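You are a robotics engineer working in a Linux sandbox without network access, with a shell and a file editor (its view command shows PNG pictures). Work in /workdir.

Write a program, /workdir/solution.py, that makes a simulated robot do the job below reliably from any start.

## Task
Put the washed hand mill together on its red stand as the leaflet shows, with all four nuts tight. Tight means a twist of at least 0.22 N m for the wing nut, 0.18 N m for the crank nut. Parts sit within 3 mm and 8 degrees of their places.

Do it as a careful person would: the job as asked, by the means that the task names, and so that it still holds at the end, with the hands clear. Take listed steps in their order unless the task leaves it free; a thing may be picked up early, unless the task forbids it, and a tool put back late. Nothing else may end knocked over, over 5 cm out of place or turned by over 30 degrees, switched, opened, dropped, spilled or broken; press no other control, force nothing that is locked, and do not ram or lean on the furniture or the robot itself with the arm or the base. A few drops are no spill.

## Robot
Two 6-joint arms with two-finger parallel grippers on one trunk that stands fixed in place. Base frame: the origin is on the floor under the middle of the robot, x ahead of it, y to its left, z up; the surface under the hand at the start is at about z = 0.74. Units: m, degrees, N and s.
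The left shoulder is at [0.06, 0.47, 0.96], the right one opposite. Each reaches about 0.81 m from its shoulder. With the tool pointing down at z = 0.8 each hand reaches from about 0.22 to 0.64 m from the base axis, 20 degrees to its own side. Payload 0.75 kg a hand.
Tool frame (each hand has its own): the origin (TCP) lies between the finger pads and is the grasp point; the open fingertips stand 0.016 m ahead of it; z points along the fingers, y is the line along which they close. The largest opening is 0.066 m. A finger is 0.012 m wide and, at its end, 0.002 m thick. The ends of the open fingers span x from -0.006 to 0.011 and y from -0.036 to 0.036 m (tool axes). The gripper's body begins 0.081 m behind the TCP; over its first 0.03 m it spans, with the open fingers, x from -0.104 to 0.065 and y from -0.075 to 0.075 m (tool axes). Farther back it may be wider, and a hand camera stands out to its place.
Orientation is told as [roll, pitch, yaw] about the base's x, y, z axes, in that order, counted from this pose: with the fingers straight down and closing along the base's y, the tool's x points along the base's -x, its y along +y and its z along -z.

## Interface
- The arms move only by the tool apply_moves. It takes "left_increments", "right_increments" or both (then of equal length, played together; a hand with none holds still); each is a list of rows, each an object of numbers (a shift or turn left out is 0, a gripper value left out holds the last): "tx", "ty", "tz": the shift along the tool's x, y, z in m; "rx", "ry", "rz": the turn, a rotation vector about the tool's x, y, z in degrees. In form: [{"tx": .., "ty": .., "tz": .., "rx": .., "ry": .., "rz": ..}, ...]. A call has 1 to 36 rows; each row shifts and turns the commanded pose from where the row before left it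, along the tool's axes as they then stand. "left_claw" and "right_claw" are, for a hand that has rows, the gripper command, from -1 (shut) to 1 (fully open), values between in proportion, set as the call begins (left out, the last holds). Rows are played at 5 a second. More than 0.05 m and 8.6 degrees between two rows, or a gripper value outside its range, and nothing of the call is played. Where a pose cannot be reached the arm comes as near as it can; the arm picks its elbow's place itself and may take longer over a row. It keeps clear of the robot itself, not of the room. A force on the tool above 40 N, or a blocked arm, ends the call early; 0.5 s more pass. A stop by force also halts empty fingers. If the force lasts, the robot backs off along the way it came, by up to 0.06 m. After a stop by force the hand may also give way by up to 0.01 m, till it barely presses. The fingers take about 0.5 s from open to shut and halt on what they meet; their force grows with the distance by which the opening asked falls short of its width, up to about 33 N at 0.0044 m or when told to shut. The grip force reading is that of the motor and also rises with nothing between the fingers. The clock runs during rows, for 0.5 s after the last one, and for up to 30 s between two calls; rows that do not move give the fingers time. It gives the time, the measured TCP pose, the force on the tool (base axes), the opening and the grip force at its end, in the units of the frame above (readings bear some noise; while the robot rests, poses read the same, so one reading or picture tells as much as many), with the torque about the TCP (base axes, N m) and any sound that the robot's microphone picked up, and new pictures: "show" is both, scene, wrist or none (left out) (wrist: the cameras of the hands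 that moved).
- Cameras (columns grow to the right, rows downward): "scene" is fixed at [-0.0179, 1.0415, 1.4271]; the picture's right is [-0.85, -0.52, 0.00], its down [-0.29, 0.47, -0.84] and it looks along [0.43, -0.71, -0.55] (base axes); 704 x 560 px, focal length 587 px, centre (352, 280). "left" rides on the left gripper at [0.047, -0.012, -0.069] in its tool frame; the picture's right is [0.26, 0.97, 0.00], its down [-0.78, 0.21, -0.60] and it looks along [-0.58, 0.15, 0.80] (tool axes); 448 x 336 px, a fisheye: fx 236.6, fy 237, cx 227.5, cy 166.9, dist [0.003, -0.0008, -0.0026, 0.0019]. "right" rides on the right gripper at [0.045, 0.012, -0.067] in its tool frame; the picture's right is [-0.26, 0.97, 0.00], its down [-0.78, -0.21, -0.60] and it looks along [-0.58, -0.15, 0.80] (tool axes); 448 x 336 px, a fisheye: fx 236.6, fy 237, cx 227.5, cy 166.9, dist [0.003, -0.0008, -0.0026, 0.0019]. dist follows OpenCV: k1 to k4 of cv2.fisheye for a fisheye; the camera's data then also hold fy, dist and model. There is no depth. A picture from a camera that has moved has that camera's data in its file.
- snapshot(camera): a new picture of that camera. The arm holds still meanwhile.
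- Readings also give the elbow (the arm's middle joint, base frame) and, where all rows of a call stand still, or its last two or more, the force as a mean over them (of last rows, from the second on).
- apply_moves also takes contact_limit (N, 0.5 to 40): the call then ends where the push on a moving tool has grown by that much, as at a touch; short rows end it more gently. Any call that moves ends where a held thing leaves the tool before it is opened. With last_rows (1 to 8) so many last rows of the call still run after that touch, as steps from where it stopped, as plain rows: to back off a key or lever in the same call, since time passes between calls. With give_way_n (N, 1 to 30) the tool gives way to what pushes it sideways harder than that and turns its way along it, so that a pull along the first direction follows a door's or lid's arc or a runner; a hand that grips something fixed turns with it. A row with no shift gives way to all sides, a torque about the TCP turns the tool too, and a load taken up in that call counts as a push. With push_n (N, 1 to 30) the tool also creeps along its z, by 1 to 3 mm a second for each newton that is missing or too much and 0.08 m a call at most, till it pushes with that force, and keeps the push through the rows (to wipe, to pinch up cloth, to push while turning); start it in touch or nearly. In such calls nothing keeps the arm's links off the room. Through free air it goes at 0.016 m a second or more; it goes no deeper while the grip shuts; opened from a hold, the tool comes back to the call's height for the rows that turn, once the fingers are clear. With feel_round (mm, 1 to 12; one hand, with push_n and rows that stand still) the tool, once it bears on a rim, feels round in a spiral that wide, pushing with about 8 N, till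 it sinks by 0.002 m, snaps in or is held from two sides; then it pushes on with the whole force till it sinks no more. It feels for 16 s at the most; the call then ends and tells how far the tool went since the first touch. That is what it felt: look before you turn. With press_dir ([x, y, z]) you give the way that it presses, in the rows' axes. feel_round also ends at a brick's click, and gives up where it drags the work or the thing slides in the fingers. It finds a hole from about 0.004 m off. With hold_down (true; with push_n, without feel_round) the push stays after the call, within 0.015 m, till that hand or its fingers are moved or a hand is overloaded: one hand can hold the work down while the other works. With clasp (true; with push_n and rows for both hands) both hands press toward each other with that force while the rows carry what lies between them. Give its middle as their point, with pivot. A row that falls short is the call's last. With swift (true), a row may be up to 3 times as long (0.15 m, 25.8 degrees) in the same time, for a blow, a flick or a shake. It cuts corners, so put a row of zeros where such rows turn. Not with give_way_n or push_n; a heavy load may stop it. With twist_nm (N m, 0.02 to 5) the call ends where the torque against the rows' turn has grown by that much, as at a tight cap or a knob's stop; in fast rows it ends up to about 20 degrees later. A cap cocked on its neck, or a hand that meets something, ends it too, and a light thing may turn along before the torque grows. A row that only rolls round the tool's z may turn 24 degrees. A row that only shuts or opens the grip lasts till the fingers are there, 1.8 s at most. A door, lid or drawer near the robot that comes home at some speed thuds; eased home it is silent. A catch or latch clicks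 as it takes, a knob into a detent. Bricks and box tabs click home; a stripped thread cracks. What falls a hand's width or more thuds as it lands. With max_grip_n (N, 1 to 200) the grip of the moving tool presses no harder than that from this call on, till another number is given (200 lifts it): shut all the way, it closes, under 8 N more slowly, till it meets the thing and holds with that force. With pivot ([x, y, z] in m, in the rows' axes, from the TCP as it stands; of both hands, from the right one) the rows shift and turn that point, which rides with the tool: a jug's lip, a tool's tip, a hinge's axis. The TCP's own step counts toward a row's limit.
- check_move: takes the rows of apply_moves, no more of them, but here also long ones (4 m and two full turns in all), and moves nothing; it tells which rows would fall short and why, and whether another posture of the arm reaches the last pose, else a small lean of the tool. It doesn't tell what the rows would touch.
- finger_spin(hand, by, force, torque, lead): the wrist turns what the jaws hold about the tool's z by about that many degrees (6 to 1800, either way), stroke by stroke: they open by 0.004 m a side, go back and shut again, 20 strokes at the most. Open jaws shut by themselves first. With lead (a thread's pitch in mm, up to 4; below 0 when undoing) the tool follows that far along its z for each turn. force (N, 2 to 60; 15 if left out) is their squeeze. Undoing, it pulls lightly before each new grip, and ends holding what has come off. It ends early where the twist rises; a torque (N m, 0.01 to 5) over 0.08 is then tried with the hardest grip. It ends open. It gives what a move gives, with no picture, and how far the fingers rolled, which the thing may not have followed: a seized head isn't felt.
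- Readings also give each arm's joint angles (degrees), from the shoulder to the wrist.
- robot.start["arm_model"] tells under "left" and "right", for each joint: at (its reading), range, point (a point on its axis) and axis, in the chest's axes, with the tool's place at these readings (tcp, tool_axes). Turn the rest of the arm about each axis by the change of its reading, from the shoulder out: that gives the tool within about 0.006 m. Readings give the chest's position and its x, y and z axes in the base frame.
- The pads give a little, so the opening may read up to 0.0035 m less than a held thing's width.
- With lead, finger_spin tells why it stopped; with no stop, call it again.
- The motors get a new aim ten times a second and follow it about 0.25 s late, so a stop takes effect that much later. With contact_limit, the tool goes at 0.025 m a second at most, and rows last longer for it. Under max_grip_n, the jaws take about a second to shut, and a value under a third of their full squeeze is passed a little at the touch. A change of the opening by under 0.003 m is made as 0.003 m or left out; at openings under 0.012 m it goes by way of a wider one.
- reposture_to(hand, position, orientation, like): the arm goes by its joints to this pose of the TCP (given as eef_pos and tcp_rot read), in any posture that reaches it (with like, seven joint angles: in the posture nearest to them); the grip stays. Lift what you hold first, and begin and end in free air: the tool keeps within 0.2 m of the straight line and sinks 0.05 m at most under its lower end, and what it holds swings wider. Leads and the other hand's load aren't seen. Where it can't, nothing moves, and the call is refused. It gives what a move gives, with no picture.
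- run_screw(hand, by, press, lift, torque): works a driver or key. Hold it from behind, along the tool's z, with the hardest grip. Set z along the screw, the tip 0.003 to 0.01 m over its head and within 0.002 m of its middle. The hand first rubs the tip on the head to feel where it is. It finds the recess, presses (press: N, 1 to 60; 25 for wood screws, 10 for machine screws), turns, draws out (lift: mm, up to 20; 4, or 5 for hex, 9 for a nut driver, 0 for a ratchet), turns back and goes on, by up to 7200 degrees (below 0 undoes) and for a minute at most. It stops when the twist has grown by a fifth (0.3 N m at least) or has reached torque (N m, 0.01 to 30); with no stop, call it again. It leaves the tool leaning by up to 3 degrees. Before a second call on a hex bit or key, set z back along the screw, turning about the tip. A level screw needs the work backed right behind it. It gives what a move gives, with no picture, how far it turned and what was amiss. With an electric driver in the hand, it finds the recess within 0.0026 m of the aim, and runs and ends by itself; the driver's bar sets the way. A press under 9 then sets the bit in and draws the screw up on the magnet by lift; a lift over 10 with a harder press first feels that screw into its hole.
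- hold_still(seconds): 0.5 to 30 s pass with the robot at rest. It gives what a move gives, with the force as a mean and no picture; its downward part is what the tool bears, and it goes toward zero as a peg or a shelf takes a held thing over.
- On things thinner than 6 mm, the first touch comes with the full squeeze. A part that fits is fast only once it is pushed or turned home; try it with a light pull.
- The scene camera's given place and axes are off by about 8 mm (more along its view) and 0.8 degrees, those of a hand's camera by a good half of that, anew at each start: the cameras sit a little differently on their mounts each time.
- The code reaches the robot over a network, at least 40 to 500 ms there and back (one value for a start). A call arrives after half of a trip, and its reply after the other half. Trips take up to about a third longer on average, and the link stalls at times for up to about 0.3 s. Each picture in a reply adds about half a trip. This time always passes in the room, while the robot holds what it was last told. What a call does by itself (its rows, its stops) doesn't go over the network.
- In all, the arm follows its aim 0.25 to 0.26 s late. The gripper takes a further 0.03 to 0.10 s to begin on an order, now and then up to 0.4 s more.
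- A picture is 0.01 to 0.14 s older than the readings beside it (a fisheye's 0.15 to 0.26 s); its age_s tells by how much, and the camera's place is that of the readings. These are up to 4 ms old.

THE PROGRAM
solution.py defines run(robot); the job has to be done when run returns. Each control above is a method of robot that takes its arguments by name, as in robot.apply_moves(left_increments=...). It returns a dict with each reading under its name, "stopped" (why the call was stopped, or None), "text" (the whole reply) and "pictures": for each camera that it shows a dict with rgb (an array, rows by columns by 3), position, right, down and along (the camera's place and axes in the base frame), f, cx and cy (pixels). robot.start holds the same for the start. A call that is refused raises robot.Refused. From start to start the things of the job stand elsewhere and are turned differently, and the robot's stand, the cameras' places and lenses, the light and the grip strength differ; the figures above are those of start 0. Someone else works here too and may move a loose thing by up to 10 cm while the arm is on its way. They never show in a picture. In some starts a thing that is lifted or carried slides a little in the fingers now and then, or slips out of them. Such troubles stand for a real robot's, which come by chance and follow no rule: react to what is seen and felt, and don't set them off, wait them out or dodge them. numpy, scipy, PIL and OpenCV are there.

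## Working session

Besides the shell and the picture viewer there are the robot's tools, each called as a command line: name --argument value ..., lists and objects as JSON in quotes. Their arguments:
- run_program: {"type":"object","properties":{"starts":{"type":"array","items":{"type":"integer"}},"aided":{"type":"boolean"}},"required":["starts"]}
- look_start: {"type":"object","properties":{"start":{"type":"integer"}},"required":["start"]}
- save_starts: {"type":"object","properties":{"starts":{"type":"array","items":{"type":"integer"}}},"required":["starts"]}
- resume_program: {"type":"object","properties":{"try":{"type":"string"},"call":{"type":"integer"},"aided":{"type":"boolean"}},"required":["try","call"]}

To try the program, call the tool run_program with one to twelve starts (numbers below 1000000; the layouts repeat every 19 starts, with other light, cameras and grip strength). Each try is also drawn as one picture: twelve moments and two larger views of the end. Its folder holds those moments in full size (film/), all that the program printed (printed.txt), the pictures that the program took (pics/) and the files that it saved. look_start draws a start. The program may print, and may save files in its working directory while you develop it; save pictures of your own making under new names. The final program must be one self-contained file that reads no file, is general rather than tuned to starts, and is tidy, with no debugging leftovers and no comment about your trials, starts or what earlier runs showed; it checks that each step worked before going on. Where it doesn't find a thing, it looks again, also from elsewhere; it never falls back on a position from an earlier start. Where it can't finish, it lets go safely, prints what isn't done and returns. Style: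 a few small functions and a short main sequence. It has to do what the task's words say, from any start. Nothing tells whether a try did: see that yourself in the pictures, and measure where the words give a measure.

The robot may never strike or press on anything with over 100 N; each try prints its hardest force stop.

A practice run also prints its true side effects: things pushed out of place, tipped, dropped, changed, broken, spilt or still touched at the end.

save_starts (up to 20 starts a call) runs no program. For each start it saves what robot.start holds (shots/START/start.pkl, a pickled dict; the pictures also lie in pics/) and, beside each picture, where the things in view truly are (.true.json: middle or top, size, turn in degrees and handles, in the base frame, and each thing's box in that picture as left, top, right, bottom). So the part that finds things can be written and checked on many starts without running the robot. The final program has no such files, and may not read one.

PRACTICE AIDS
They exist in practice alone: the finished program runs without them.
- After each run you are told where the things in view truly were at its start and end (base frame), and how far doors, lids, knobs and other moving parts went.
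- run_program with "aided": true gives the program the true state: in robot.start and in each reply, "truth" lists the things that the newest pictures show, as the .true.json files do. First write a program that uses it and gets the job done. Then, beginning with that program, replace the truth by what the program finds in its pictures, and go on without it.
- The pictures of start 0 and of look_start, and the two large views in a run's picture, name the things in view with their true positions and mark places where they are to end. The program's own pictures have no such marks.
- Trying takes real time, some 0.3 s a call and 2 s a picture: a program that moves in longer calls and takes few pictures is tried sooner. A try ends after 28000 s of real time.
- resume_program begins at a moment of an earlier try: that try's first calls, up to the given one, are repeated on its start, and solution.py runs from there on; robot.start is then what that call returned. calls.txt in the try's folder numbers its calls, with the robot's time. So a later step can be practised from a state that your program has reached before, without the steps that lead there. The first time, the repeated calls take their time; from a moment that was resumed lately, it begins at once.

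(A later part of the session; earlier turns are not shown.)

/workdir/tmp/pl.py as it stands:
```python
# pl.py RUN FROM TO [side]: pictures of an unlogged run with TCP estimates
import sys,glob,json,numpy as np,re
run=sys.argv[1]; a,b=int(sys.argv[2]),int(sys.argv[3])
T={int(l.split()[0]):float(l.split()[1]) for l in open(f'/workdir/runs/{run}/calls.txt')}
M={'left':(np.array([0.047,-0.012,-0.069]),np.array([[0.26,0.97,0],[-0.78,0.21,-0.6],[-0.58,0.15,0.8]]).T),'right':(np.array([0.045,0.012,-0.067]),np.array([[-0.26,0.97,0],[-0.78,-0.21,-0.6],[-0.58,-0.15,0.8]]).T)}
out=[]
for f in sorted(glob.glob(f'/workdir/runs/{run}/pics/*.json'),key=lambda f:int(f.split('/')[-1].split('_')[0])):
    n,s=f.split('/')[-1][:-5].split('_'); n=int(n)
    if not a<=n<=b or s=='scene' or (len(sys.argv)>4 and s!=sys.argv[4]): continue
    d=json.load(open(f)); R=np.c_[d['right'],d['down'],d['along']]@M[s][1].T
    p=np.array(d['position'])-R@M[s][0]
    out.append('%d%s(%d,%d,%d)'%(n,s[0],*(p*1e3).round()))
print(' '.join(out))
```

run_program --starts '[312,313,314,315,316,317,318,319,320,321,322,330]' --aided false

```text
start 312: the program ran to its end; ended at 2667 s after 1028 calls; force stops 0; side effects: none; picture: runs/043_start312/film.png
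truly, at the start (base frame, m): flanged bush middle [0.614, -0.217, 0.754], turned 89.0 degrees; mill shaft middle [0.54, -0.023, 0.825], turned -90.0 degrees; meal sweeper middle [0.625, 0.122, 0.751], turned -127.0 degrees; round grinding plate middle [0.354, 0.386, 0.749], turned 68.0 degrees; feed auger middle [0.399, -0.074, 0.76], turned -96.0 degrees; guard ring middle [0.417, 0.622, 0.76], turned 171.0 degrees; three-eared grinding plate middle [0.562, 0.371, 0.749], turned -74.0 degrees; brass spacer middle [0.297, 0.187, 0.753], turned -42.0 degrees; rubber buffer middle [0.326, -0.136, 0.744], turned 147.0 degrees; brass spacer middle [0.289, -0.036, 0.753], turned -71.0 degrees; rubber buffer middle [0.505, -0.295, 0.744], turned 137.0 degrees; brass spacer middle [0.292, 0.005, 0.753], turned -86.0 degrees; rubber buffer middle [0.274, 0.073, 0.744], turned -39.0 degrees; mill hopper middle [0.588, 0.57, 0.775], turned 16.0 degrees; mill crank middle [0.642, -0.034, 0.77], turned 114.0 degrees; wing nut middle [0.277, 0.125, 0.749], turned 176.0 degrees
truly, at the end (base frame, m): mill shaft middle [0.449, 0.16, 0.855], turned -86.0 degrees; meal sweeper middle [0.438, 0.159, 0.804], turned -83.0 degrees; round grinding plate middle [0.45, 0.16, 0.825], turned 156.0 degrees; feed auger middle [0.45, 0.16, 0.854], turned -26.0 degrees; guard ring middle [0.452, 0.16, 0.804], turned -88.0 degrees; three-eared grinding plate middle [0.471, 0.161, 0.835], turned -90.0 degrees; brass spacer middle [0.409, 0.23, 0.813], turned -35.0 degrees; rubber buffer middle [0.409, 0.088, 0.837], turned -142.0 degrees; brass spacer middle [0.409, 0.089, 0.813], turned -145.0 degrees; rubber buffer middle [0.41, 0.231, 0.837], turned -19.0 degrees; mill hopper middle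 [0.45, 0.161, 0.868], turned -12.0 degrees; mill crank middle [0.451, 0.116, 0.942], turned -88.0 degrees; wing nut middle [0.409, 0.231, 0.853], turned -150.0 degrees; wing nut middle [0.409, 0.089, 0.853], turned -37.0 degrees; wing nut middle [0.532, 0.16, 0.853], turned 103.0 degrees; crank nut middle [0.449, 0.16, 0.935], turned -102.0 degrees
The mill is put together and its four nuts are tight.

start 313: the program ran to its end; ended at 2743 s after 1032 calls; force stops 0; side effects: none; picture: runs/043_start313/film.png
truly, at the start (base frame, m): flanged bush middle [0.329, -0.406, 0.754], turned -171.0 degrees; mill shaft middle [0.54, -0.223, 0.825], turned -90.0 degrees; meal sweeper middle [0.587, -0.078, 0.751], turned -122.0 degrees; round grinding plate middle [0.304, 0.036, 0.749], turned 61.0 degrees; feed auger middle [0.402, -0.299, 0.76], turned 30.0 degrees; guard ring middle [0.37, 0.436, 0.76], turned -156.0 degrees; three-eared grinding plate middle [0.562, 0.219, 0.749], turned -160.0 degrees; brass spacer middle [0.478, -0.28, 0.753], turned 28.0 degrees; rubber buffer middle [0.389, -0.225, 0.744], turned 89.0 degrees; brass spacer middle [0.379, -0.378, 0.753], turned 37.0 degrees; rubber buffer middle [0.272, -0.405, 0.744], turned 158.0 degrees; brass spacer middle [0.349, -0.55, 0.753], turned 11.0 degrees; rubber buffer middle [0.636, -0.232, 0.744], turned 158.0 degrees; mill hopper middle [0.551, 0.447, 0.775], turned -127.0 degrees; mill crank middle [0.477, -0.415, 0.77], turned 154.0 degrees; wing nut middle [0.412, 0.07, 0.749], turned 74.0 degrees
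truly, at the end (base frame, m): mill shaft middle [0.45, -0.04, 0.855], turned 30.0 degrees; round grinding plate middle [0.45, -0.04, 0.825], turned 154.0 degrees; feed auger middle [0.45, -0.04, 0.854], turned -149.0 degrees; guard ring middle [0.452, -0.04, 0.804], turned -88.0 degrees; three-eared grinding plate middle [0.44, -0.058, 0.835], turned 150.0 degrees; rubber buffer middle [0.408, 0.031, 0.837], turned -114.0 degrees; brass spacer middle [0.531, -0.04, 0.813], turned -36.0 degrees; rubber buffer middle [0.532, -0.04, 0.837], turned 35.0 degrees; mill hopper middle [0.451, -0.041, 0.868], turned 130.0 degrees; mill crank middle [0.451, -0.084, 0.942], turned -89.0 degrees; wing nut middle [0.532, -0.04, 0.853], turned -124.0 degrees; wing nut middle [0.409, 0.031, 0.853], turned -88.0 degrees; crank nut middle [0.45, -0.04, 0.935], turned 156.0 degrees
Starting over, as the left arm was stopped (stopped in row 13 (left hand): the held thing left the tool; the commanded pose is now the measured one).
The mill is put together and its four nuts are tight.

start 314: the program ran to its end; ended at 2498 s after 1034 calls; force stops 0; side effects: none; picture: runs/043_start314/film.png
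truly, at the start (base frame, m): flanged bush middle [0.322, -0.166, 0.754], turned -43.0 degrees; mill shaft middle [0.54, 0.077, 0.825], turned -90.0 degrees; meal sweeper middle [0.583, 0.184, 0.751], turned -172.0 degrees; round grinding plate middle [0.344, 0.395, 0.749], turned 156.0 degrees; feed auger middle [0.547, -0.178, 0.76], turned -26.0 degrees; guard ring middle [0.335, 0.603, 0.76], turned 169.0 degrees; three-eared grinding plate middle [0.552, 0.467, 0.749], turned -150.0 degrees; brass spacer middle [0.327, -0.228, 0.753], turned 64.0 degrees; rubber buffer middle [0.368, -0.057, 0.744], turned -44.0 degrees; brass spacer middle [0.494, -0.217, 0.753], turned -169.0 degrees; rubber buffer middle [0.437, -0.104, 0.744], turned -107.0 degrees; brass spacer middle [0.292, 0.161, 0.753], turned -17.0 degrees; rubber buffer middle [0.492, -0.108, 0.744], turned -5.0 degrees; mill hopper middle [0.592, 0.712, 0.775], turned -77.0 degrees; mill crank middle [0.567, -0.02, 0.772], turned 15.0 degrees; wing nut middle [0.364, 0.048, 0.749], turned 77.0 degrees
truly, at the end (base frame, m): mill shaft middle [0.45, 0.26, 0.855], turned 91.0 degrees; round grinding plate middle [0.45, 0.26, 0.825], turned 95.0 degrees; feed auger middle [0.45, 0.26, 0.854], turned -149.0 degrees; guard ring middle [0.452, 0.259, 0.804], turned -90.0 degrees; three-eared grinding plate middle [0.44, 0.243, 0.835], turned 150.0 degrees; brass spacer middle [0.408, 0.189, 0.813], turned 106.0 degrees; rubber buffer middle [0.532, 0.259, 0.837], turned -95.0 degrees; brass spacer middle [0.409, 0.331, 0.813], turned -113.0 degrees; rubber buffer middle [0.408, 0.331, 0.837], turned -41.0 degrees; brass spacer middle [0.532, 0.26, 0.813], turned 33.0 degrees; rubber buffer middle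 [0.409, 0.189, 0.837], turned 63.0 degrees; mill hopper middle [0.45, 0.261, 0.868], turned -145.0 degrees; mill crank middle [0.45, 0.216, 0.942], turned -90.0 degrees; wing nut middle [0.532, 0.26, 0.853], turned 78.0 degrees; wing nut middle [0.409, 0.189, 0.853], turned 146.0 degrees; wing nut middle [0.409, 0.331, 0.853], turned -165.0 degrees
The mill is put together and its four nuts are tight.

start 315: the program ran to its end; ended at 1461 s after 587 calls; force stops 0; side effects: none; picture: runs/043_start315/film.png
truly, at the start (base frame, m): flanged bush middle [0.602, -0.092, 0.754], turned 106.0 degrees; mill shaft middle [0.54, 0.077, 0.825], turned -90.0 degrees; meal sweeper middle [0.289, 0.254, 0.751], turned 7.0 degrees; round grinding plate middle [0.43, 0.416, 0.749], turned -81.0 degrees; feed auger middle [0.294, -0.062, 0.76], turned 151.0 degrees; guard ring middle [0.365, 0.603, 0.76], turned -74.0 degrees; three-eared grinding plate middle [0.585, 0.562, 0.749], turned 0.0 degrees; brass spacer middle [0.287, 0.08, 0.753], turned -127.0 degrees; rubber buffer middle [0.579, 0.149, 0.744], turned -32.0 degrees; brass spacer middle [0.648, 0.115, 0.753], turned 69.0 degrees; rubber buffer middle [0.331, 0.023, 0.744], turned 10.0 degrees; brass spacer middle [0.329, 0.156, 0.753], turned -12.0 degrees; rubber buffer middle [0.359, -0.062, 0.744], turned 150.0 degrees; mill hopper middle [0.52, 0.727, 0.775], turned 171.0 degrees; mill crank middle [0.494, -0.104, 0.77], turned 21.0 degrees; wing nut middle [0.277, 0.152, 0.749], turned -58.0 degrees
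truly, at the end (base frame, m): mill shaft middle [0.451, 0.26, 0.855], turned -89.0 degrees; meal sweeper middle [0.439, 0.26, 0.804], turned -89.0 degrees; round grinding plate middle [0.451, 0.259, 0.825], turned -149.0 degrees; feed auger middle [0.451, 0.259, 0.854], turned -151.0 degrees; guard ring middle [0.452, 0.26, 0.804], turned -91.0 degrees; three-eared grinding plate middle [0.471, 0.26, 0.835], turned -90.0 degrees; brass spacer middle [0.409, 0.19, 0.813], turned 167.0 degrees; rubber buffer middle [0.408, 0.189, 0.837], turned -13.0 degrees; brass spacer middle [0.532, 0.26, 0.813], turned -24.0 degrees; rubber buffer middle [0.409, 0.331, 0.837], turned 53.0 degrees; brass spacer middle [0.409, 0.331, 0.813], turned 115.0 degrees; rubber buffer middle [0.532, 0.261, 0.837], turned 104.0 degrees; mill hopper middle [0.52, 0.727, 0.775], turned 171.0 degrees; mill crank middle [0.494, -0.104, 0.77], turned 21.0 degrees; wing nut middle [0.532, 0.26, 0.853], turned -97.0 degrees; wing nut middle [0.636, 0.308, 0.749], turned 102.0 degrees
Starting over, as the round plate is not where it was.
Starting over, as the wing nut cannot be taken as it lies.
Starting over, as the wing nut cannot be taken as it lies.
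Starting over, as the wing nut cannot be taken as it lies.
Starting over, as the wing nut cannot be taken as it lies.
Starting over, as the wing nut cannot be taken as it lies.
Starting over, as the wing nut cannot be taken as it lies.
Starting over, as the wing nut cannot be taken as it lies.
Starting over, as the wing nut cannot be taken as it lies.
Starting over, as the wing nut cannot be taken as it lies.
Stopped, as the wing nut could not be put in its place. Not in place: wing nut, wing nut, hopper, crank, crank nut

start 316: the program ran to its end; ended at 2624 s after 1071 calls; force stops 0; side effects: none; picture: runs/043_start316/film.png
truly, at the start (base frame, m): flanged bush middle [0.632, 0.278, 0.754], turned -53.0 degrees; mill shaft middle [0.54, 0.077, 0.825], turned -90.0 degrees; meal sweeper middle [0.501, -0.218, 0.751], turned 46.0 degrees; round grinding plate middle [0.405, 0.417, 0.749], turned -22.0 degrees; feed auger middle [0.576, 0.185, 0.76], turned 5.0 degrees; guard ring middle [0.33, 0.604, 0.76], turned 176.0 degrees; three-eared grinding plate middle [0.558, 0.531, 0.749], turned 90.0 degrees; brass spacer middle [0.417, -0.029, 0.753], turned -24.0 degrees; rubber buffer middle [0.348, 0.141, 0.744], turned 2.0 degrees; brass spacer middle [0.311, 0.304, 0.753], turned 104.0 degrees; rubber buffer middle [0.388, -0.261, 0.744], turned -133.0 degrees; brass spacer middle [0.268, -0.066, 0.753], turned -127.0 degrees; rubber buffer middle [0.316, -0.232, 0.744], turned -4.0 degrees; mill hopper middle [0.508, 0.779, 0.775], turned -142.0 degrees; mill crank middle [0.53, -0.107, 0.77], turned -9.0 degrees; wing nut middle [0.345, 0.08, 0.749], turned 50.0 degrees
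truly, at the end (base frame, m): mill shaft middle [0.45, 0.26, 0.855], turned 151.0 degrees; meal sweeper middle [0.456, 0.251, 0.804], turned 34.0 degrees; round grinding plate middle [0.45, 0.26, 0.825], turned -25.0 degrees; feed auger middle [0.449, 0.26, 0.854], turned -88.0 degrees; guard ring middle [0.451, 0.26, 0.804], turned -90.0 degrees; three-eared grinding plate middle [0.44, 0.242, 0.835], turned 150.0 degrees; brass spacer middle [0.409, 0.331, 0.813], turned -48.0 degrees; rubber buffer middle [0.408, 0.332, 0.837], turned -93.0 degrees; brass spacer middle [0.409, 0.189, 0.813], turned 108.0 degrees; rubber buffer middle [0.409, 0.189, 0.837], turned 69.0 degrees; mill hopper middle [0.451, 0.26, 0.868], turned 148.0 degrees; mill crank middle [0.45, 0.216, 0.942], turned -90.0 degrees; wing nut middle [0.409, 0.189, 0.853], turned 116.0 degrees; wing nut middle [0.532, 0.26, 0.853], turned -93.0 degrees; wing nut middle [0.409, 0.331, 0.853], turned 21.0 degrees; crank nut middle [0.45, 0.26, 0.935], turned 138.0 degrees
Starting over, as the left arm was stopped (stopped in row 7 (left hand): the held thing left the tool; the commanded pose is now the measured one).
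Starting over, as the left arm was stopped (stopped in row 11 (left hand): the held thing left the tool; the commanded pose is now the measured one).
The mill is put together and its four nuts are tight.

start 317: the program ran to its end; ended at 3127 s after 1216 calls; force stops 0; side effects: none; picture: runs/043_start317/film.png
truly, at the start (base frame, m): flanged bush middle [0.317, -0.246, 0.754], turned 2.0 degrees; mill shaft middle [0.54, -0.023, 0.825], turned -90.0 degrees; meal sweeper middle [0.402, -0.082, 0.751], turned 171.0 degrees; round grinding plate middle [0.352, 0.392, 0.749], turned -76.0 degrees; feed auger middle [0.607, -0.082, 0.76], turned 41.0 degrees; guard ring middle [0.464, 0.606, 0.76], turned 86.0 degrees; three-eared grinding plate middle [0.547, 0.367, 0.749], turned 142.0 degrees; brass spacer middle [0.274, -0.075, 0.753], turned -65.0 degrees; rubber buffer middle [0.421, -0.27, 0.744], turned -117.0 degrees; brass spacer middle [0.387, -0.323, 0.753], turned 120.0 degrees; rubber buffer middle [0.59, -0.154, 0.744], turned -91.0 degrees; brass spacer middle [0.27, 0.091, 0.753], turned -42.0 degrees; rubber buffer middle [0.476, -0.303, 0.744], turned -4.0 degrees; mill hopper middle [0.644, 0.594, 0.775], turned 112.0 degrees; mill crank middle [0.611, 0.024, 0.77], turned -83.0 degrees; wing nut middle [0.334, 0.104, 0.749], turned 70.0 degrees
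truly, at the end (base frame, m): mill shaft middle [0.451, 0.16, 0.855], turned -145.0 degrees; round grinding plate middle [0.451, 0.16, 0.825], turned 158.0 degrees; feed auger middle [0.451, 0.16, 0.854], turned -25.0 degrees; guard ring middle [0.452, 0.16, 0.804], turned -90.0 degrees; three-eared grinding plate middle [0.441, 0.178, 0.835], turned 30.0 degrees; brass spacer middle [0.409, 0.231, 0.813], turned -109.0 degrees; rubber buffer middle [0.532, 0.159, 0.837], turned -82.0 degrees; brass spacer middle [0.532, 0.16, 0.813], turned 67.0 degrees; rubber buffer middle [0.41, 0.089, 0.837], turned -62.0 degrees; brass spacer middle [0.409, 0.089, 0.813], turned -118.0 degrees; rubber buffer middle [0.409, 0.231, 0.837], turned 34.0 degrees; mill hopper middle [0.451, 0.16, 0.868], turned 80.0 degrees; mill crank middle [0.452, 0.116, 0.942], turned -89.0 degrees; wing nut middle [0.409, 0.231, 0.853], turned -167.0 degrees; wing nut middle [0.532, 0.16, 0.853], turned 86.0 degrees; wing nut middle [0.409, 0.089, 0.853], turned -34.0 degrees
Starting over, as the sweeper is not where it was.
Starting over, as the left arm was stopped (stopped in row 10 (left hand): the held thing left the tool; the commanded pose is now the measured one).
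Starting over, as the right arm was stopped (stopped in row 9 (right hand): the held thing left the tool; the commanded pose is now the measured one).
Starting over, as the left arm was stopped (stopped in row 22 (left hand): the held thing left the tool; the commanded pose is now the measured one).
The mill is put together and its four nuts are tight.

start 318: the program ran to its end; ended at 2798 s after 1015 calls; force stops 0; side effects: none; picture: runs/043_start318/film.png
truly, at the start (base frame, m): flanged bush middle [0.612, -0.146, 0.754], turned -160.0 degrees; mill shaft middle [0.54, -0.023, 0.825], turned -90.0 degrees; meal sweeper middle [0.626, 0.095, 0.751], turned 10.0 degrees; round grinding plate middle [0.335, 0.346, 0.749], turned -51.0 degrees; feed auger middle [0.283, -0.092, 0.76], turned 27.0 degrees; guard ring middle [0.357, 0.538, 0.76], turned 169.0 degrees; three-eared grinding plate middle [0.586, 0.345, 0.749], turned 107.0 degrees; brass spacer middle [0.618, -0.016, 0.753], turned -177.0 degrees; rubber buffer middle [0.402, -0.069, 0.744], turned -71.0 degrees; brass spacer middle [0.352, -0.146, 0.753], turned -149.0 degrees; rubber buffer middle [0.275, 0.033, 0.744], turned -1.0 degrees; brass spacer middle [0.345, -0.032, 0.753], turned -55.0 degrees; rubber buffer middle [0.61, -0.213, 0.744], turned -136.0 degrees; mill hopper middle [0.56, 0.662, 0.775], turned -132.0 degrees; mill crank middle [0.471, -0.006, 0.77], turned 65.0 degrees; wing nut middle [0.275, 0.122, 0.749], turned -6.0 degrees
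truly, at the end (base frame, m): mill shaft middle [0.45, 0.159, 0.855], turned 33.0 degrees; round grinding plate middle [0.45, 0.159, 0.825], turned 155.0 degrees; feed auger middle [0.45, 0.159, 0.854], turned -87.0 degrees; guard ring middle [0.452, 0.16, 0.804], turned -89.0 degrees; three-eared grinding plate middle [0.441, 0.177, 0.835], turned 30.0 degrees; brass spacer middle [0.41, 0.089, 0.813], turned 172.0 degrees; rubber buffer middle [0.409, 0.089, 0.837], turned 0.0 degrees; brass spacer middle [0.409, 0.231, 0.813], turned -27.0 degrees; rubber buffer middle [0.408, 0.231, 0.837], turned -80.0 degrees; mill hopper middle [0.451, 0.16, 0.868], turned 179.0 degrees; mill crank middle [0.45, 0.115, 0.942], turned -89.0 degrees; wing nut middle [0.409, 0.089, 0.853], turned -31.0 degrees; wing nut middle [0.409, 0.231, 0.853], turned 20.0 degrees; wing nut middle [0.532, 0.16, 0.853], turned 102.0 degrees; crank nut middle [0.45, 0.159, 0.935], turned 28.0 degrees
The mill is put together and its four nuts are tight.

start 319: the program ran to its end; ended at 3959 s after 1374 calls; force stops 0; side effects: none; picture: runs/043_start319/film.png
truly, at the start (base frame, m): flanged bush middle [0.353, -0.024, 0.754], turned 90.0 degrees; mill shaft middle [0.59, 0.027, 0.825], turned -90.0 degrees; meal sweeper middle [0.449, 0.042, 0.751], turned 16.0 degrees; round grinding plate middle [0.365, 0.509, 0.749], turned 113.0 degrees; feed auger middle [0.351, -0.165, 0.76], turned 172.0 degrees; guard ring middle [0.506, 0.675, 0.76], turned 174.0 degrees; three-eared grinding plate middle [0.617, 0.465, 0.749], turned -6.0 degrees; brass spacer middle [0.481, -0.123, 0.753], turned -9.0 degrees; rubber buffer middle [0.524, -0.101, 0.744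], turned 122.0 degrees; brass spacer middle [0.705, 0.184, 0.753], turned 155.0 degrees; rubber buffer middle [0.492, -0.315, 0.744], turned -127.0 degrees; brass spacer middle [0.355, 0.254, 0.753], turned 31.0 degrees; rubber buffer middle [0.397, -0.035, 0.744], turned -93.0 degrees; mill hopper middle [0.698, 0.65, 0.775], turned 132.0 degrees; mill crank middle [0.708, -0.117, 0.77], turned 105.0 degrees; wing nut middle [0.353, -0.106, 0.749], turned -77.0 degrees
truly, at the end (base frame, m): mill shaft middle [0.5, 0.208, 0.856], turned 30.0 degrees; round grinding plate middle [0.5, 0.208, 0.825], turned 29.0 degrees; feed auger middle [0.501, 0.208, 0.854], turned 29.0 degrees; guard ring middle [0.502, 0.21, 0.804], turned -88.0 degrees; three-eared grinding plate middle [0.491, 0.227, 0.835], turned 30.0 degrees; brass spacer middle [0.582, 0.21, 0.813], turned 26.0 degrees; rubber buffer middle [0.46, 0.139, 0.837], turned 149.0 degrees; brass spacer middle [0.459, 0.281, 0.813], turned 63.0 degrees; rubber buffer middle [0.459, 0.281, 0.837], turned -53.0 degrees; brass spacer middle [0.459, 0.139, 0.813], turned -19.0 degrees; rubber buffer middle [0.582, 0.209, 0.837], turned -80.0 degrees; mill hopper middle [0.501, 0.21, 0.868], turned 129.0 degrees; mill crank middle [0.5, 0.162, 0.941], turned -91.0 degrees; wing nut middle [0.459, 0.281, 0.853], turned 16.0 degrees; wing nut middle [0.582, 0.21, 0.853], turned 159.0 degrees; wing nut middle [0.459, 0.139, 0.853], turned -32.0 degrees
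Starting over, as the wing nut cannot be made out.
Starting over, as the wing nut cannot be made out.
Starting over, as the wing nut cannot be made out.
The mill is put together and its four nuts are tight.

start 320: the program ran to its end; ended at 2459 s after 1013 calls; force stops 0; side effects: none; picture: runs/043_start320/film.png
truly, at the start (base frame, m): flanged bush middle [0.335, -0.313, 0.754], turned 12.0 degrees; mill shaft middle [0.54, -0.023, 0.825], turned -90.0 degrees; meal sweeper middle [0.653, -0.22, 0.751], turned -174.0 degrees; round grinding plate middle [0.294, 0.335, 0.749], turned -87.0 degrees; feed auger middle [0.366, -0.036, 0.76], turned 42.0 degrees; guard ring middle [0.368, 0.517, 0.76], turned -170.0 degrees; three-eared grinding plate middle [0.59, 0.386, 0.749], turned -26.0 degrees; brass spacer middle [0.622, 0.201, 0.753], turned -67.0 degrees; rubber buffer middle [0.612, 0.151, 0.744], turned 129.0 degrees; brass spacer middle [0.461, -0.11, 0.753], turned -138.0 degrees; rubber buffer middle [0.483, 0.037, 0.744], turned 56.0 degrees; brass spacer middle [0.451, -0.049, 0.753], turned 53.0 degrees; rubber buffer middle [0.529, -0.188, 0.744], turned 155.0 degrees; mill hopper middle [0.573, 0.63, 0.775], turned 15.0 degrees; mill crank middle [0.27, -0.16, 0.77], turned -87.0 degrees; wing nut middle [0.347, 0.117, 0.749], turned 41.0 degrees
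truly, at the end (base frame, m): mill shaft middle [0.45, 0.16, 0.855], turned 91.0 degrees; meal sweeper middle [0.444, 0.17, 0.804], turned -147.0 degrees; round grinding plate middle [0.45, 0.16, 0.825], turned -85.0 degrees; feed auger middle [0.45, 0.16, 0.854], turned -89.0 degrees; guard ring middle [0.453, 0.159, 0.804], turned -91.0 degrees; three-eared grinding plate middle [0.471, 0.16, 0.835], turned -90.0 degrees; brass spacer middle [0.531, 0.16, 0.813], turned -148.0 degrees; rubber buffer middle [0.41, 0.231, 0.837], turned 60.0 degrees; brass spacer middle [0.409, 0.23, 0.813], turned -75.0 degrees; rubber buffer middle [0.532, 0.159, 0.837], turned 49.0 degrees; brass spacer middle [0.409, 0.089, 0.813], turned 121.0 degrees; rubber buffer middle [0.409, 0.089, 0.837], turned 159.0 degrees; mill hopper middle [0.451, 0.16, 0.868], turned -30.0 degrees; mill crank middle [0.451, 0.116, 0.942], turned -89.0 degrees; wing nut middle [0.532, 0.16, 0.853], turned 78.0 degrees; wing nut middle [0.409, 0.089, 0.853], turned 137.0 degrees
The mill is put together and its four nuts are tight.

start 321: the program ran to its end; ended at 2514 s after 1054 calls; force stops 0; side effects: none; picture: runs/043_start321/film.png
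truly, at the start (base frame, m): flanged bush middle [0.298, -0.086, 0.754], turned -123.0 degrees; mill shaft middle [0.59, 0.027, 0.825], turned -90.0 degrees; meal sweeper middle [0.52, 0.012, 0.751], turned -92.0 degrees; round grinding plate middle [0.375, 0.404, 0.749], turned -107.0 degrees; feed auger middle [0.656, 0.169, 0.76], turned -48.0 degrees; guard ring middle [0.402, 0.614, 0.76], turned -125.0 degrees; three-eared grinding plate middle [0.601, 0.425, 0.749], turned -171.0 degrees; brass spacer middle [0.327, 0.122, 0.753], turned -60.0 degrees; rubber buffer middle [0.348, -0.184, 0.744], turned -54.0 degrees; brass spacer middle [0.411, 0.31, 0.753], turned 6.0 degrees; rubber buffer middle [0.385, -0.096, 0.744], turned 135.0 degrees; brass spacer middle [0.371, 0.143, 0.753], turned -179.0 degrees; rubber buffer middle [0.381, -0.028, 0.744], turned -133.0 degrees; mill crank middle [0.701, -0.178, 0.77], turned 0.0 degrees; wing nut middle [0.637, 0.258, 0.749], turned -36.0 degrees; wing nut middle [0.351, 0.271, 0.749], turned 138.0 degrees
truly, at the end (base frame, m): mill shaft middle [0.5, 0.21, 0.855], turned -25.0 degrees; meal sweeper middle [0.496, 0.199, 0.804], turned -20.0 degrees; round grinding plate middle [0.5, 0.21, 0.825], turned -140.0 degrees; feed auger middle [0.5, 0.21, 0.854], turned -85.0 degrees; guard ring middle [0.502, 0.21, 0.804], turned -89.0 degrees; three-eared grinding plate middle [0.489, 0.192, 0.835], turned 150.0 degrees; brass spacer middle [0.459, 0.281, 0.813], turned 111.0 degrees; rubber buffer middle [0.458, 0.282, 0.837], turned 3.0 degrees; brass spacer middle [0.459, 0.138, 0.813], turned 103.0 degrees; rubber buffer middle [0.459, 0.139, 0.837], turned -93.0 degrees; mill hopper middle [0.499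, 0.21, 0.868], turned 109.0 degrees; mill crank middle [0.501, 0.166, 0.942], turned -89.0 degrees; wing nut middle [0.459, 0.281, 0.853], turned -161.0 degrees; wing nut middle [0.582, 0.21, 0.853], turned -16.0 degrees; wing nut middle [0.459, 0.139, 0.853], turned 125.0 degrees; crank nut middle [0.5, 0.21, 0.935], turned -35.0 degrees
Starting over, as the left arm was stopped (stopped in row 2 (left hand): the held thing left the tool; the commanded pose is now the measured one).
The mill is put together and its four nuts are tight.

start 322: the program ran to its end; ended at 1196 s after 331 calls; force stops 0; side effects: pm runner on the floor; picture: runs/043_start322/film.png
truly, at the start (base frame, m): flanged bush middle [0.558, 0.168, 0.754], turned -118.0 degrees; mill shaft middle [0.54, 0.077, 0.825], turned -90.0 degrees; meal sweeper middle [0.416, 0.08, 0.751], turned 79.0 degrees; round grinding plate middle [0.295, 0.283, 0.749], turned -39.0 degrees; feed auger middle [0.461, -0.235, 0.76], turned 90.0 degrees; guard ring middle [0.397, 0.702, 0.76], turned 26.0 degrees; three-eared grinding plate middle [0.455, 0.471, 0.749], turned 19.0 degrees; brass spacer middle [0.352, -0.107, 0.753], turned -138.0 degrees; rubber buffer middle [0.636, 0.203, 0.744], turned -86.0 degrees; brass spacer middle [0.27, -0.081, 0.753], turned -117.0 degrees; rubber buffer middle [0.585, -0.182, 0.744], turned 100.0 degrees; brass spacer middle [0.366, -0.212, 0.753], turned 72.0 degrees; rubber buffer middle [0.452, -0.285, 0.744], turned -165.0 degrees; mill hopper middle [0.574, 0.755, 0.775], turned 169.0 degrees; mill crank middle [0.483, -0.114, 0.77], turned 61.0 degrees; wing nut middle [0.302, 0.475, 0.749], turned -42.0 degrees
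truly, at the end (base frame, m): flanged bush middle [0.45, 0.26, 0.786], turned -121.0 degrees; mill shaft middle [0.45, 0.26, 0.855], turned -93.0 degrees; meal sweeper middle [0.462, 0.26, 0.804], turned 88.0 degrees; round grinding plate middle [0.153, 0.366, 0.009], turned 64.0 degrees; feed auger middle [0.461, -0.235, 0.76], turned 90.0 degrees; guard ring middle [0.397, 0.702, 0.76], turned 26.0 degrees; three-eared grinding plate middle [0.455, 0.471, 0.749], turned 19.0 degrees; brass spacer middle [0.352, -0.107, 0.753], turned -138.0 degrees; rubber buffer middle [0.636, 0.203, 0.744], turned -86.0 degrees; brass spacer middle [0.27, -0.081, 0.753], turned -117.0 degrees; rubber buffer middle [0.585, -0.182, 0.744], turned 100.0 degrees; brass spacer middle [0.366, -0.212, 0.753], turned 72.0 degrees; rubber buffer middle [0.452, -0.285, 0.744], turned -165.0 degrees; mill hopper middle [0.574, 0.755, 0.775], turned 169.0 degrees; mill crank middle [0.483, -0.114, 0.77], turned 61.0 degrees; wing nut middle [0.302, 0.475, 0.749], turned -42.0 degrees
Starting over, as the left arm was stopped (stopped in row 10 (left hand): the held thing left the tool; the commanded pose is now the measured one).
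Stopped, as the round plate is nowhere to be seen. Not in place: round plate, auger, guard, spacer, spacer, spacer, eared plate, buffer, buffer, buffer, wing nut, wing nut, wing nut, hopper, crank, crank nut

start 330: the program ran to its end; ended at 2712 s after 1001 calls; force stops 0; side effects: none; picture: runs/043_start330/film.png
truly, at the start (base frame, m): flanged bush middle [0.412, -0.122, 0.763], turned 177.0 degrees; mill shaft middle [0.54, 0.177, 0.825], turned -90.0 degrees; meal sweeper middle [0.462, 0.006, 0.751], turned 147.0 degrees; round grinding plate middle [0.336, 0.522, 0.749], turned 72.0 degrees; feed auger middle [0.666, 0.271, 0.76], turned -177.0 degrees; guard ring middle [0.359, 0.815, 0.76], turned 163.0 degrees; three-eared grinding plate middle [0.591, 0.557, 0.749], turned 63.0 degrees; brass spacer middle [0.364, 0.231, 0.753], turned 14.0 degrees; rubber buffer middle [0.309, -0.019, 0.744], turned -73.0 degrees; brass spacer middle [0.337, 0.274, 0.753], turned 74.0 degrees; rubber buffer middle [0.284, -0.095, 0.744], turned -84.0 degrees; brass spacer middle [0.494, 0.176, 0.753], turned -168.0 degrees; rubber buffer middle [0.408, -0.123, 0.744], turned -60.0 degrees; mill hopper middle [0.575, 0.781, 0.775], turned -144.0 degrees; mill crank middle [0.608, -0.029, 0.77], turned -61.0 degrees; wing nut middle [0.326, 0.711, 0.749], turned 1.0 degrees
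truly, at the end (base frame, m): mill shaft middle [0.449, 0.36, 0.855], turned 91.0 degrees; meal sweeper middle [0.438, 0.36, 0.804], turned -89.0 degrees; round grinding plate middle [0.449, 0.36, 0.825], turned 94.0 degrees; feed auger middle [0.45, 0.36, 0.854], turned 31.0 degrees; guard ring middle [0.452, 0.36, 0.804], turned -88.0 degrees; three-eared grinding plate middle [0.441, 0.378, 0.835], turned 30.0 degrees; brass spacer middle [0.409, 0.431, 0.813], turned -172.0 degrees; rubber buffer middle [0.408, 0.431, 0.837], turned -13.0 degrees; brass spacer middle [0.408, 0.289, 0.813], turned -135.0 degrees; rubber buffer middle [0.408, 0.289, 0.837], turned 48.0 degrees; mill hopper middle [0.451, 0.36, 0.868], turned 158.0 degrees; mill crank middle [0.449, 0.316, 0.942], turned -90.0 degrees; wing nut middle [0.409, 0.431, 0.853], turned -159.0 degrees; wing nut middle [0.409, 0.289, 0.853], turned 133.0 degrees; wing nut middle [0.532, 0.36, 0.853], turned -94.0 degrees; crank nut middle [0.449, 0.36, 0.935], turned 51.0 degrees
Starting over, as the eared plate is not where it was.
The mill is put together and its four nuts are tight.
```

```bash
cd /workdir; python3 tmp/pl.py 043_start315 38 62 | fold -w 220; echo; python3 tmp/pl.py 043_start315 470 590 | fold -w 220; echo; grep -n -E "thing wing|wing nut cannot|ferry wing|found [0-9]" runs/038_start258/say.txt runs/030_start201/say.txt | cut -c1-150; ls runs/038_start258/ck_* | sed 's/.*ck_//' | sort -n | tr '\n' ' '
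```

```text
39l(502,176,989) 40l(577,373,977) 42l(578,586,987) 43l(493,773,980) 45l(444,634,982) 46l(479,470,981) 48l(443,306,982) 49l(474,192,978) 50l(389,92,984) 52l(403,302,1024) 53l(437,451,1019) 55l(417,601,1020) 58r(571,-112,8
28) 59r(595,-139,822) 62r(599,-99,799)

474l(274,137,762) 476l(276,136,792) 478l(354,83,784) 483l(364,78,830) 484l(376,99,817) 486l(347,67,789) 495l(344,65,769) 498l(345,66,798) 501l(430,47,805) 506l(437,58,826) 507l(434,48,833) 509l(441,65,787) 514l(439,65,75
7) 516l(439,65,786) 519l(534,255,876) 526l(539,257,928) 527l(532,233,933) 532l(537,256,875) 538l(533,256,872) 543l(535,256,873) 548l(534,255,873) 555l(534,255,869) 562l(533,255,870) 568l(534,255,869) 573l(534,256,869) 57
8l(534,256,869) 583l(533,255,869)

runs/038_start258/say.txt:2:[39] found 21 of 21
runs/038_start258/say.txt:15:[39]    thing wing nut (524,344,9 l89)
runs/038_start258/say.txt:18:[39]    thing wing nut (280,149,8 l87)
runs/038_start258/say.txt:22:[39]    thing wing nut (633,306,9 l87)
runs/038_start258/say.txt:648:[580] !! make_ready Trouble the wing nut cannot be taken as it lies
runs/038_start258/say.txt:649:[580] PRINT Starting over, as the wing nut cannot be taken as it lies.
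runs/038_start258/say.txt:653:[584] ferry wing nut (524,344,9 l90) L9.4 g2 t20/20 -> (500,430,9 l90)
runs/038_start258/say.txt:671:[605] ferry wing nut (499,429,8 l89) L7.3 g2 t3/8 -> (400,430,9 l90)
runs/038_start258/say.txt:685:[622] ferry wing nut (401,430,9 l89) L4.6 g1 t26/52 -> (500,430,9 l0)
runs/038_start258/say.txt:792:[736] ferry wing nut (280,149,7 l85) L5.7 g1 t13/48 -> (320,50,9 l0)
runs/038_start258/say.txt:930:[872] ferry wing nut (633,305,10 l90) L7.4 g1 t14/14 -> (580,390,9 l90)
runs/038_start258/say.txt:942:[887] ferry wing nut (578,390,8 l90) L5.1 g1 t27/52 -> (620,310,9 l0)
runs/030_start201/say.txt:2:[39] found 21 of 21
runs/030_start201/say.txt:14:[39]    thing wing nut (279,150,9 l88)
runs/030_start201/say.txt:15:[39]    thing wing nut (523,345,10 l92)
runs/030_start201/say.txt:22:[39]    thing wing nut (632,306,9 l88)
runs/030_start201/say.txt:397:[414] ferry wing nut (279,149,11 l90) L7.1 g1 t2/2 -> (360,90,9 l90)
runs/030_start201/say.txt:412:[432] ferry wing nut (360,88,10 l89) L5.3 g1 t28/40 -> (280,150,9 l0)
runs/030_start201/say.txt:569:[591] ferry wing nut (523,344,11 l90) L9.7 g2 t24/26 -> (500,430,9 l90)
runs/030_start201/say.txt:583:[608] ferry wing nut (497,430,10 l90) L5.1 g1 t28/52 -> (600,410,9 l0)
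runs/030_start201/say.txt:748:[738] ferry wing nut (633,306,11 l91) L7.4 g1 t13/14 -> (580,390,9 l90)
runs/030_start201/say.txt:762:[755] ferry wing nut (582,390,9 l91) L5.7 g1 t36/44 -> (500,450,9 l0)
39.pkl 86.pkl 108.pkl 133.pkl 163.pkl 193.pkl 223.pkl 256.pkl 277.pkl 299.pkl 325.pkl 506.pkl 528.pkl 576.pkl 578.pkl 661.pkl 732.pkl 734.pkl 792.pkl 868.pkl 870.pkl 925.pkl 1001.pkl 1025.pkl 1071.pkl 1139.pkl 1256.pkl 
```

```bash
cd /workdir && python3 tmp/pl.py 043_start319 1290 1380 | fold -w 220; echo; python3 tmp/pl.py 043_start319 38 330 | fold -w 220
```

```text
1291l(412,-57,765) 1293l(411,-60,794) 1296l(499,210,969) 1300l(500,211,955) 1306l(507,278,1053) 1307l(518,306,1049) 1309r(304,-35,820) 1310r(286,-29,820) 1313l(304,-39,788) 1318l(304,-38,765) 1320l(304,-38,795) 1325l(503
,213,969) 1332l(493,214,1011) 1333l(486,219,1010) 1337l(504,211,961) 1345l(504,214,956) 1352l(503,211,961) 1359l(503,214,951) 1369l(502,212,957) 1376l(502,212,950)

38l(503,177,979) 39l(581,370,986) 41l(576,583,978) 42l(492,777,983) 44l(445,631,983) 45l(477,468,980) 47l(444,306,984) 48l(471,192,980) 49l(390,92,986) 51l(406,303,1022) 52l(443,451,1022) 54l(417,602,1024) 57r(355,-17,83
3) 58r(337,-9,829) 63l(352,-21,797) 68l(356,-18,776) 72l(355,-18,805) 76l(498,212,832) 81l(500,212,830) 89l(499,213,822) 94l(500,213,822) 104l(507,215,868) 105l(527,242,861) 106l(540,64,926) 108l(509,22,906) 110l(591,35,
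931) 116l(589,33,842) 120l(590,33,881) 124l(501,218,907) 132l(504,212,975) 133l(491,182,969) 134l(448,59,867) 135l(469,77,863) 138l(443,64,790) 142l(442,61,772) 144l(442,61,799) 148l(495,213,961) 152l(494,213,938) 159l(5
27,241,912) 160l(450,198,900) 162l(373,501,852) 163l(393,516,850) 167l(366,513,788) 172l(366,512,770) 174l(365,513,798) 180l(495,214,966) 184l(494,214,941) 191l(526,243,925) 192l(448,196,918) 195r(360,-164,840) 196r(376,
-149,835) 197r(369,-165,906) 198r(403,-225,879) 199r(353,-240,883) 200r(300,-103,888) 202r(441,-249,834) 203r(415,-166,832) 204r(402,-146,830) 205r(437,-176,826) 206r(407,-408,842) 207r(401,-435,833) 209r(395,-426,838) 2
10r(434,-182,832) 211r(453,-170,829) 212r(458,-220,820) 213r(414,-168,840) 214r(403,-143,838) 217r(411,-168,806) 222r(411,-166,780) 224r(411,-166,809) 226r(357,49,802) 233l(366,51,842) 234l(331,26,828) 236l(361,57,806) 2
41l(361,57,782) 243l(361,55,811) 246l(499,214,983) 250l(498,214,960) 258l(482,180,947) 259l(492,248,929) 260l(520,671,882) 261l(538,611,865) 263l(550,712,808) 267l(552,710,792) 269l(553,711,821) 275l(461,254,856) 282l(46
5,199,919) 283l(541,265,914) 286r(489,-118,826) 287r(460,-86,821) 289r(480,-123,791) 296r(479,-120,767) 298r(480,-119,798) 301r(356,53,790) 307l(369,50,830) 308l(333,28,817) 310l(364,58,793) 316l(362,57,768) 318l(361,57,
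798) 322l(582,210,886) 326l(583,210,888)
```

```bash
cd /workdir && cmp solution.py tmp/solution_043.py && wc -l solution.py && ls runs | tail -14 && tail -25 runs/043_start315/printed.txt
```

```text
2118 solution.py
042_start251
042_start263
043_start312
043_start313
043_start314
043_start315
043_start316
043_start317
043_start318
043_start319
043_start320
043_start321
043_start322
043_start330
Starting over, as the round plate is not where it was.
Starting over, as the wing nut cannot be taken as it lies.
Starting over, as the wing nut cannot be taken as it lies.
Starting over, as the wing nut cannot be taken as it lies.
Starting over, as the wing nut cannot be taken as it lies.
Starting over, as the wing nut cannot be taken as it lies.
Starting over, as the wing nut cannot be taken as it lies.
Starting over, as the wing nut cannot be taken as it lies.
Starting over, as the wing nut cannot be taken as it lies.
Starting over, as the wing nut cannot be taken as it lies.
Stopped, as the wing nut could not be put in its place. Not in place: wing nut, wing nut, hopper, crank, crank nut
```

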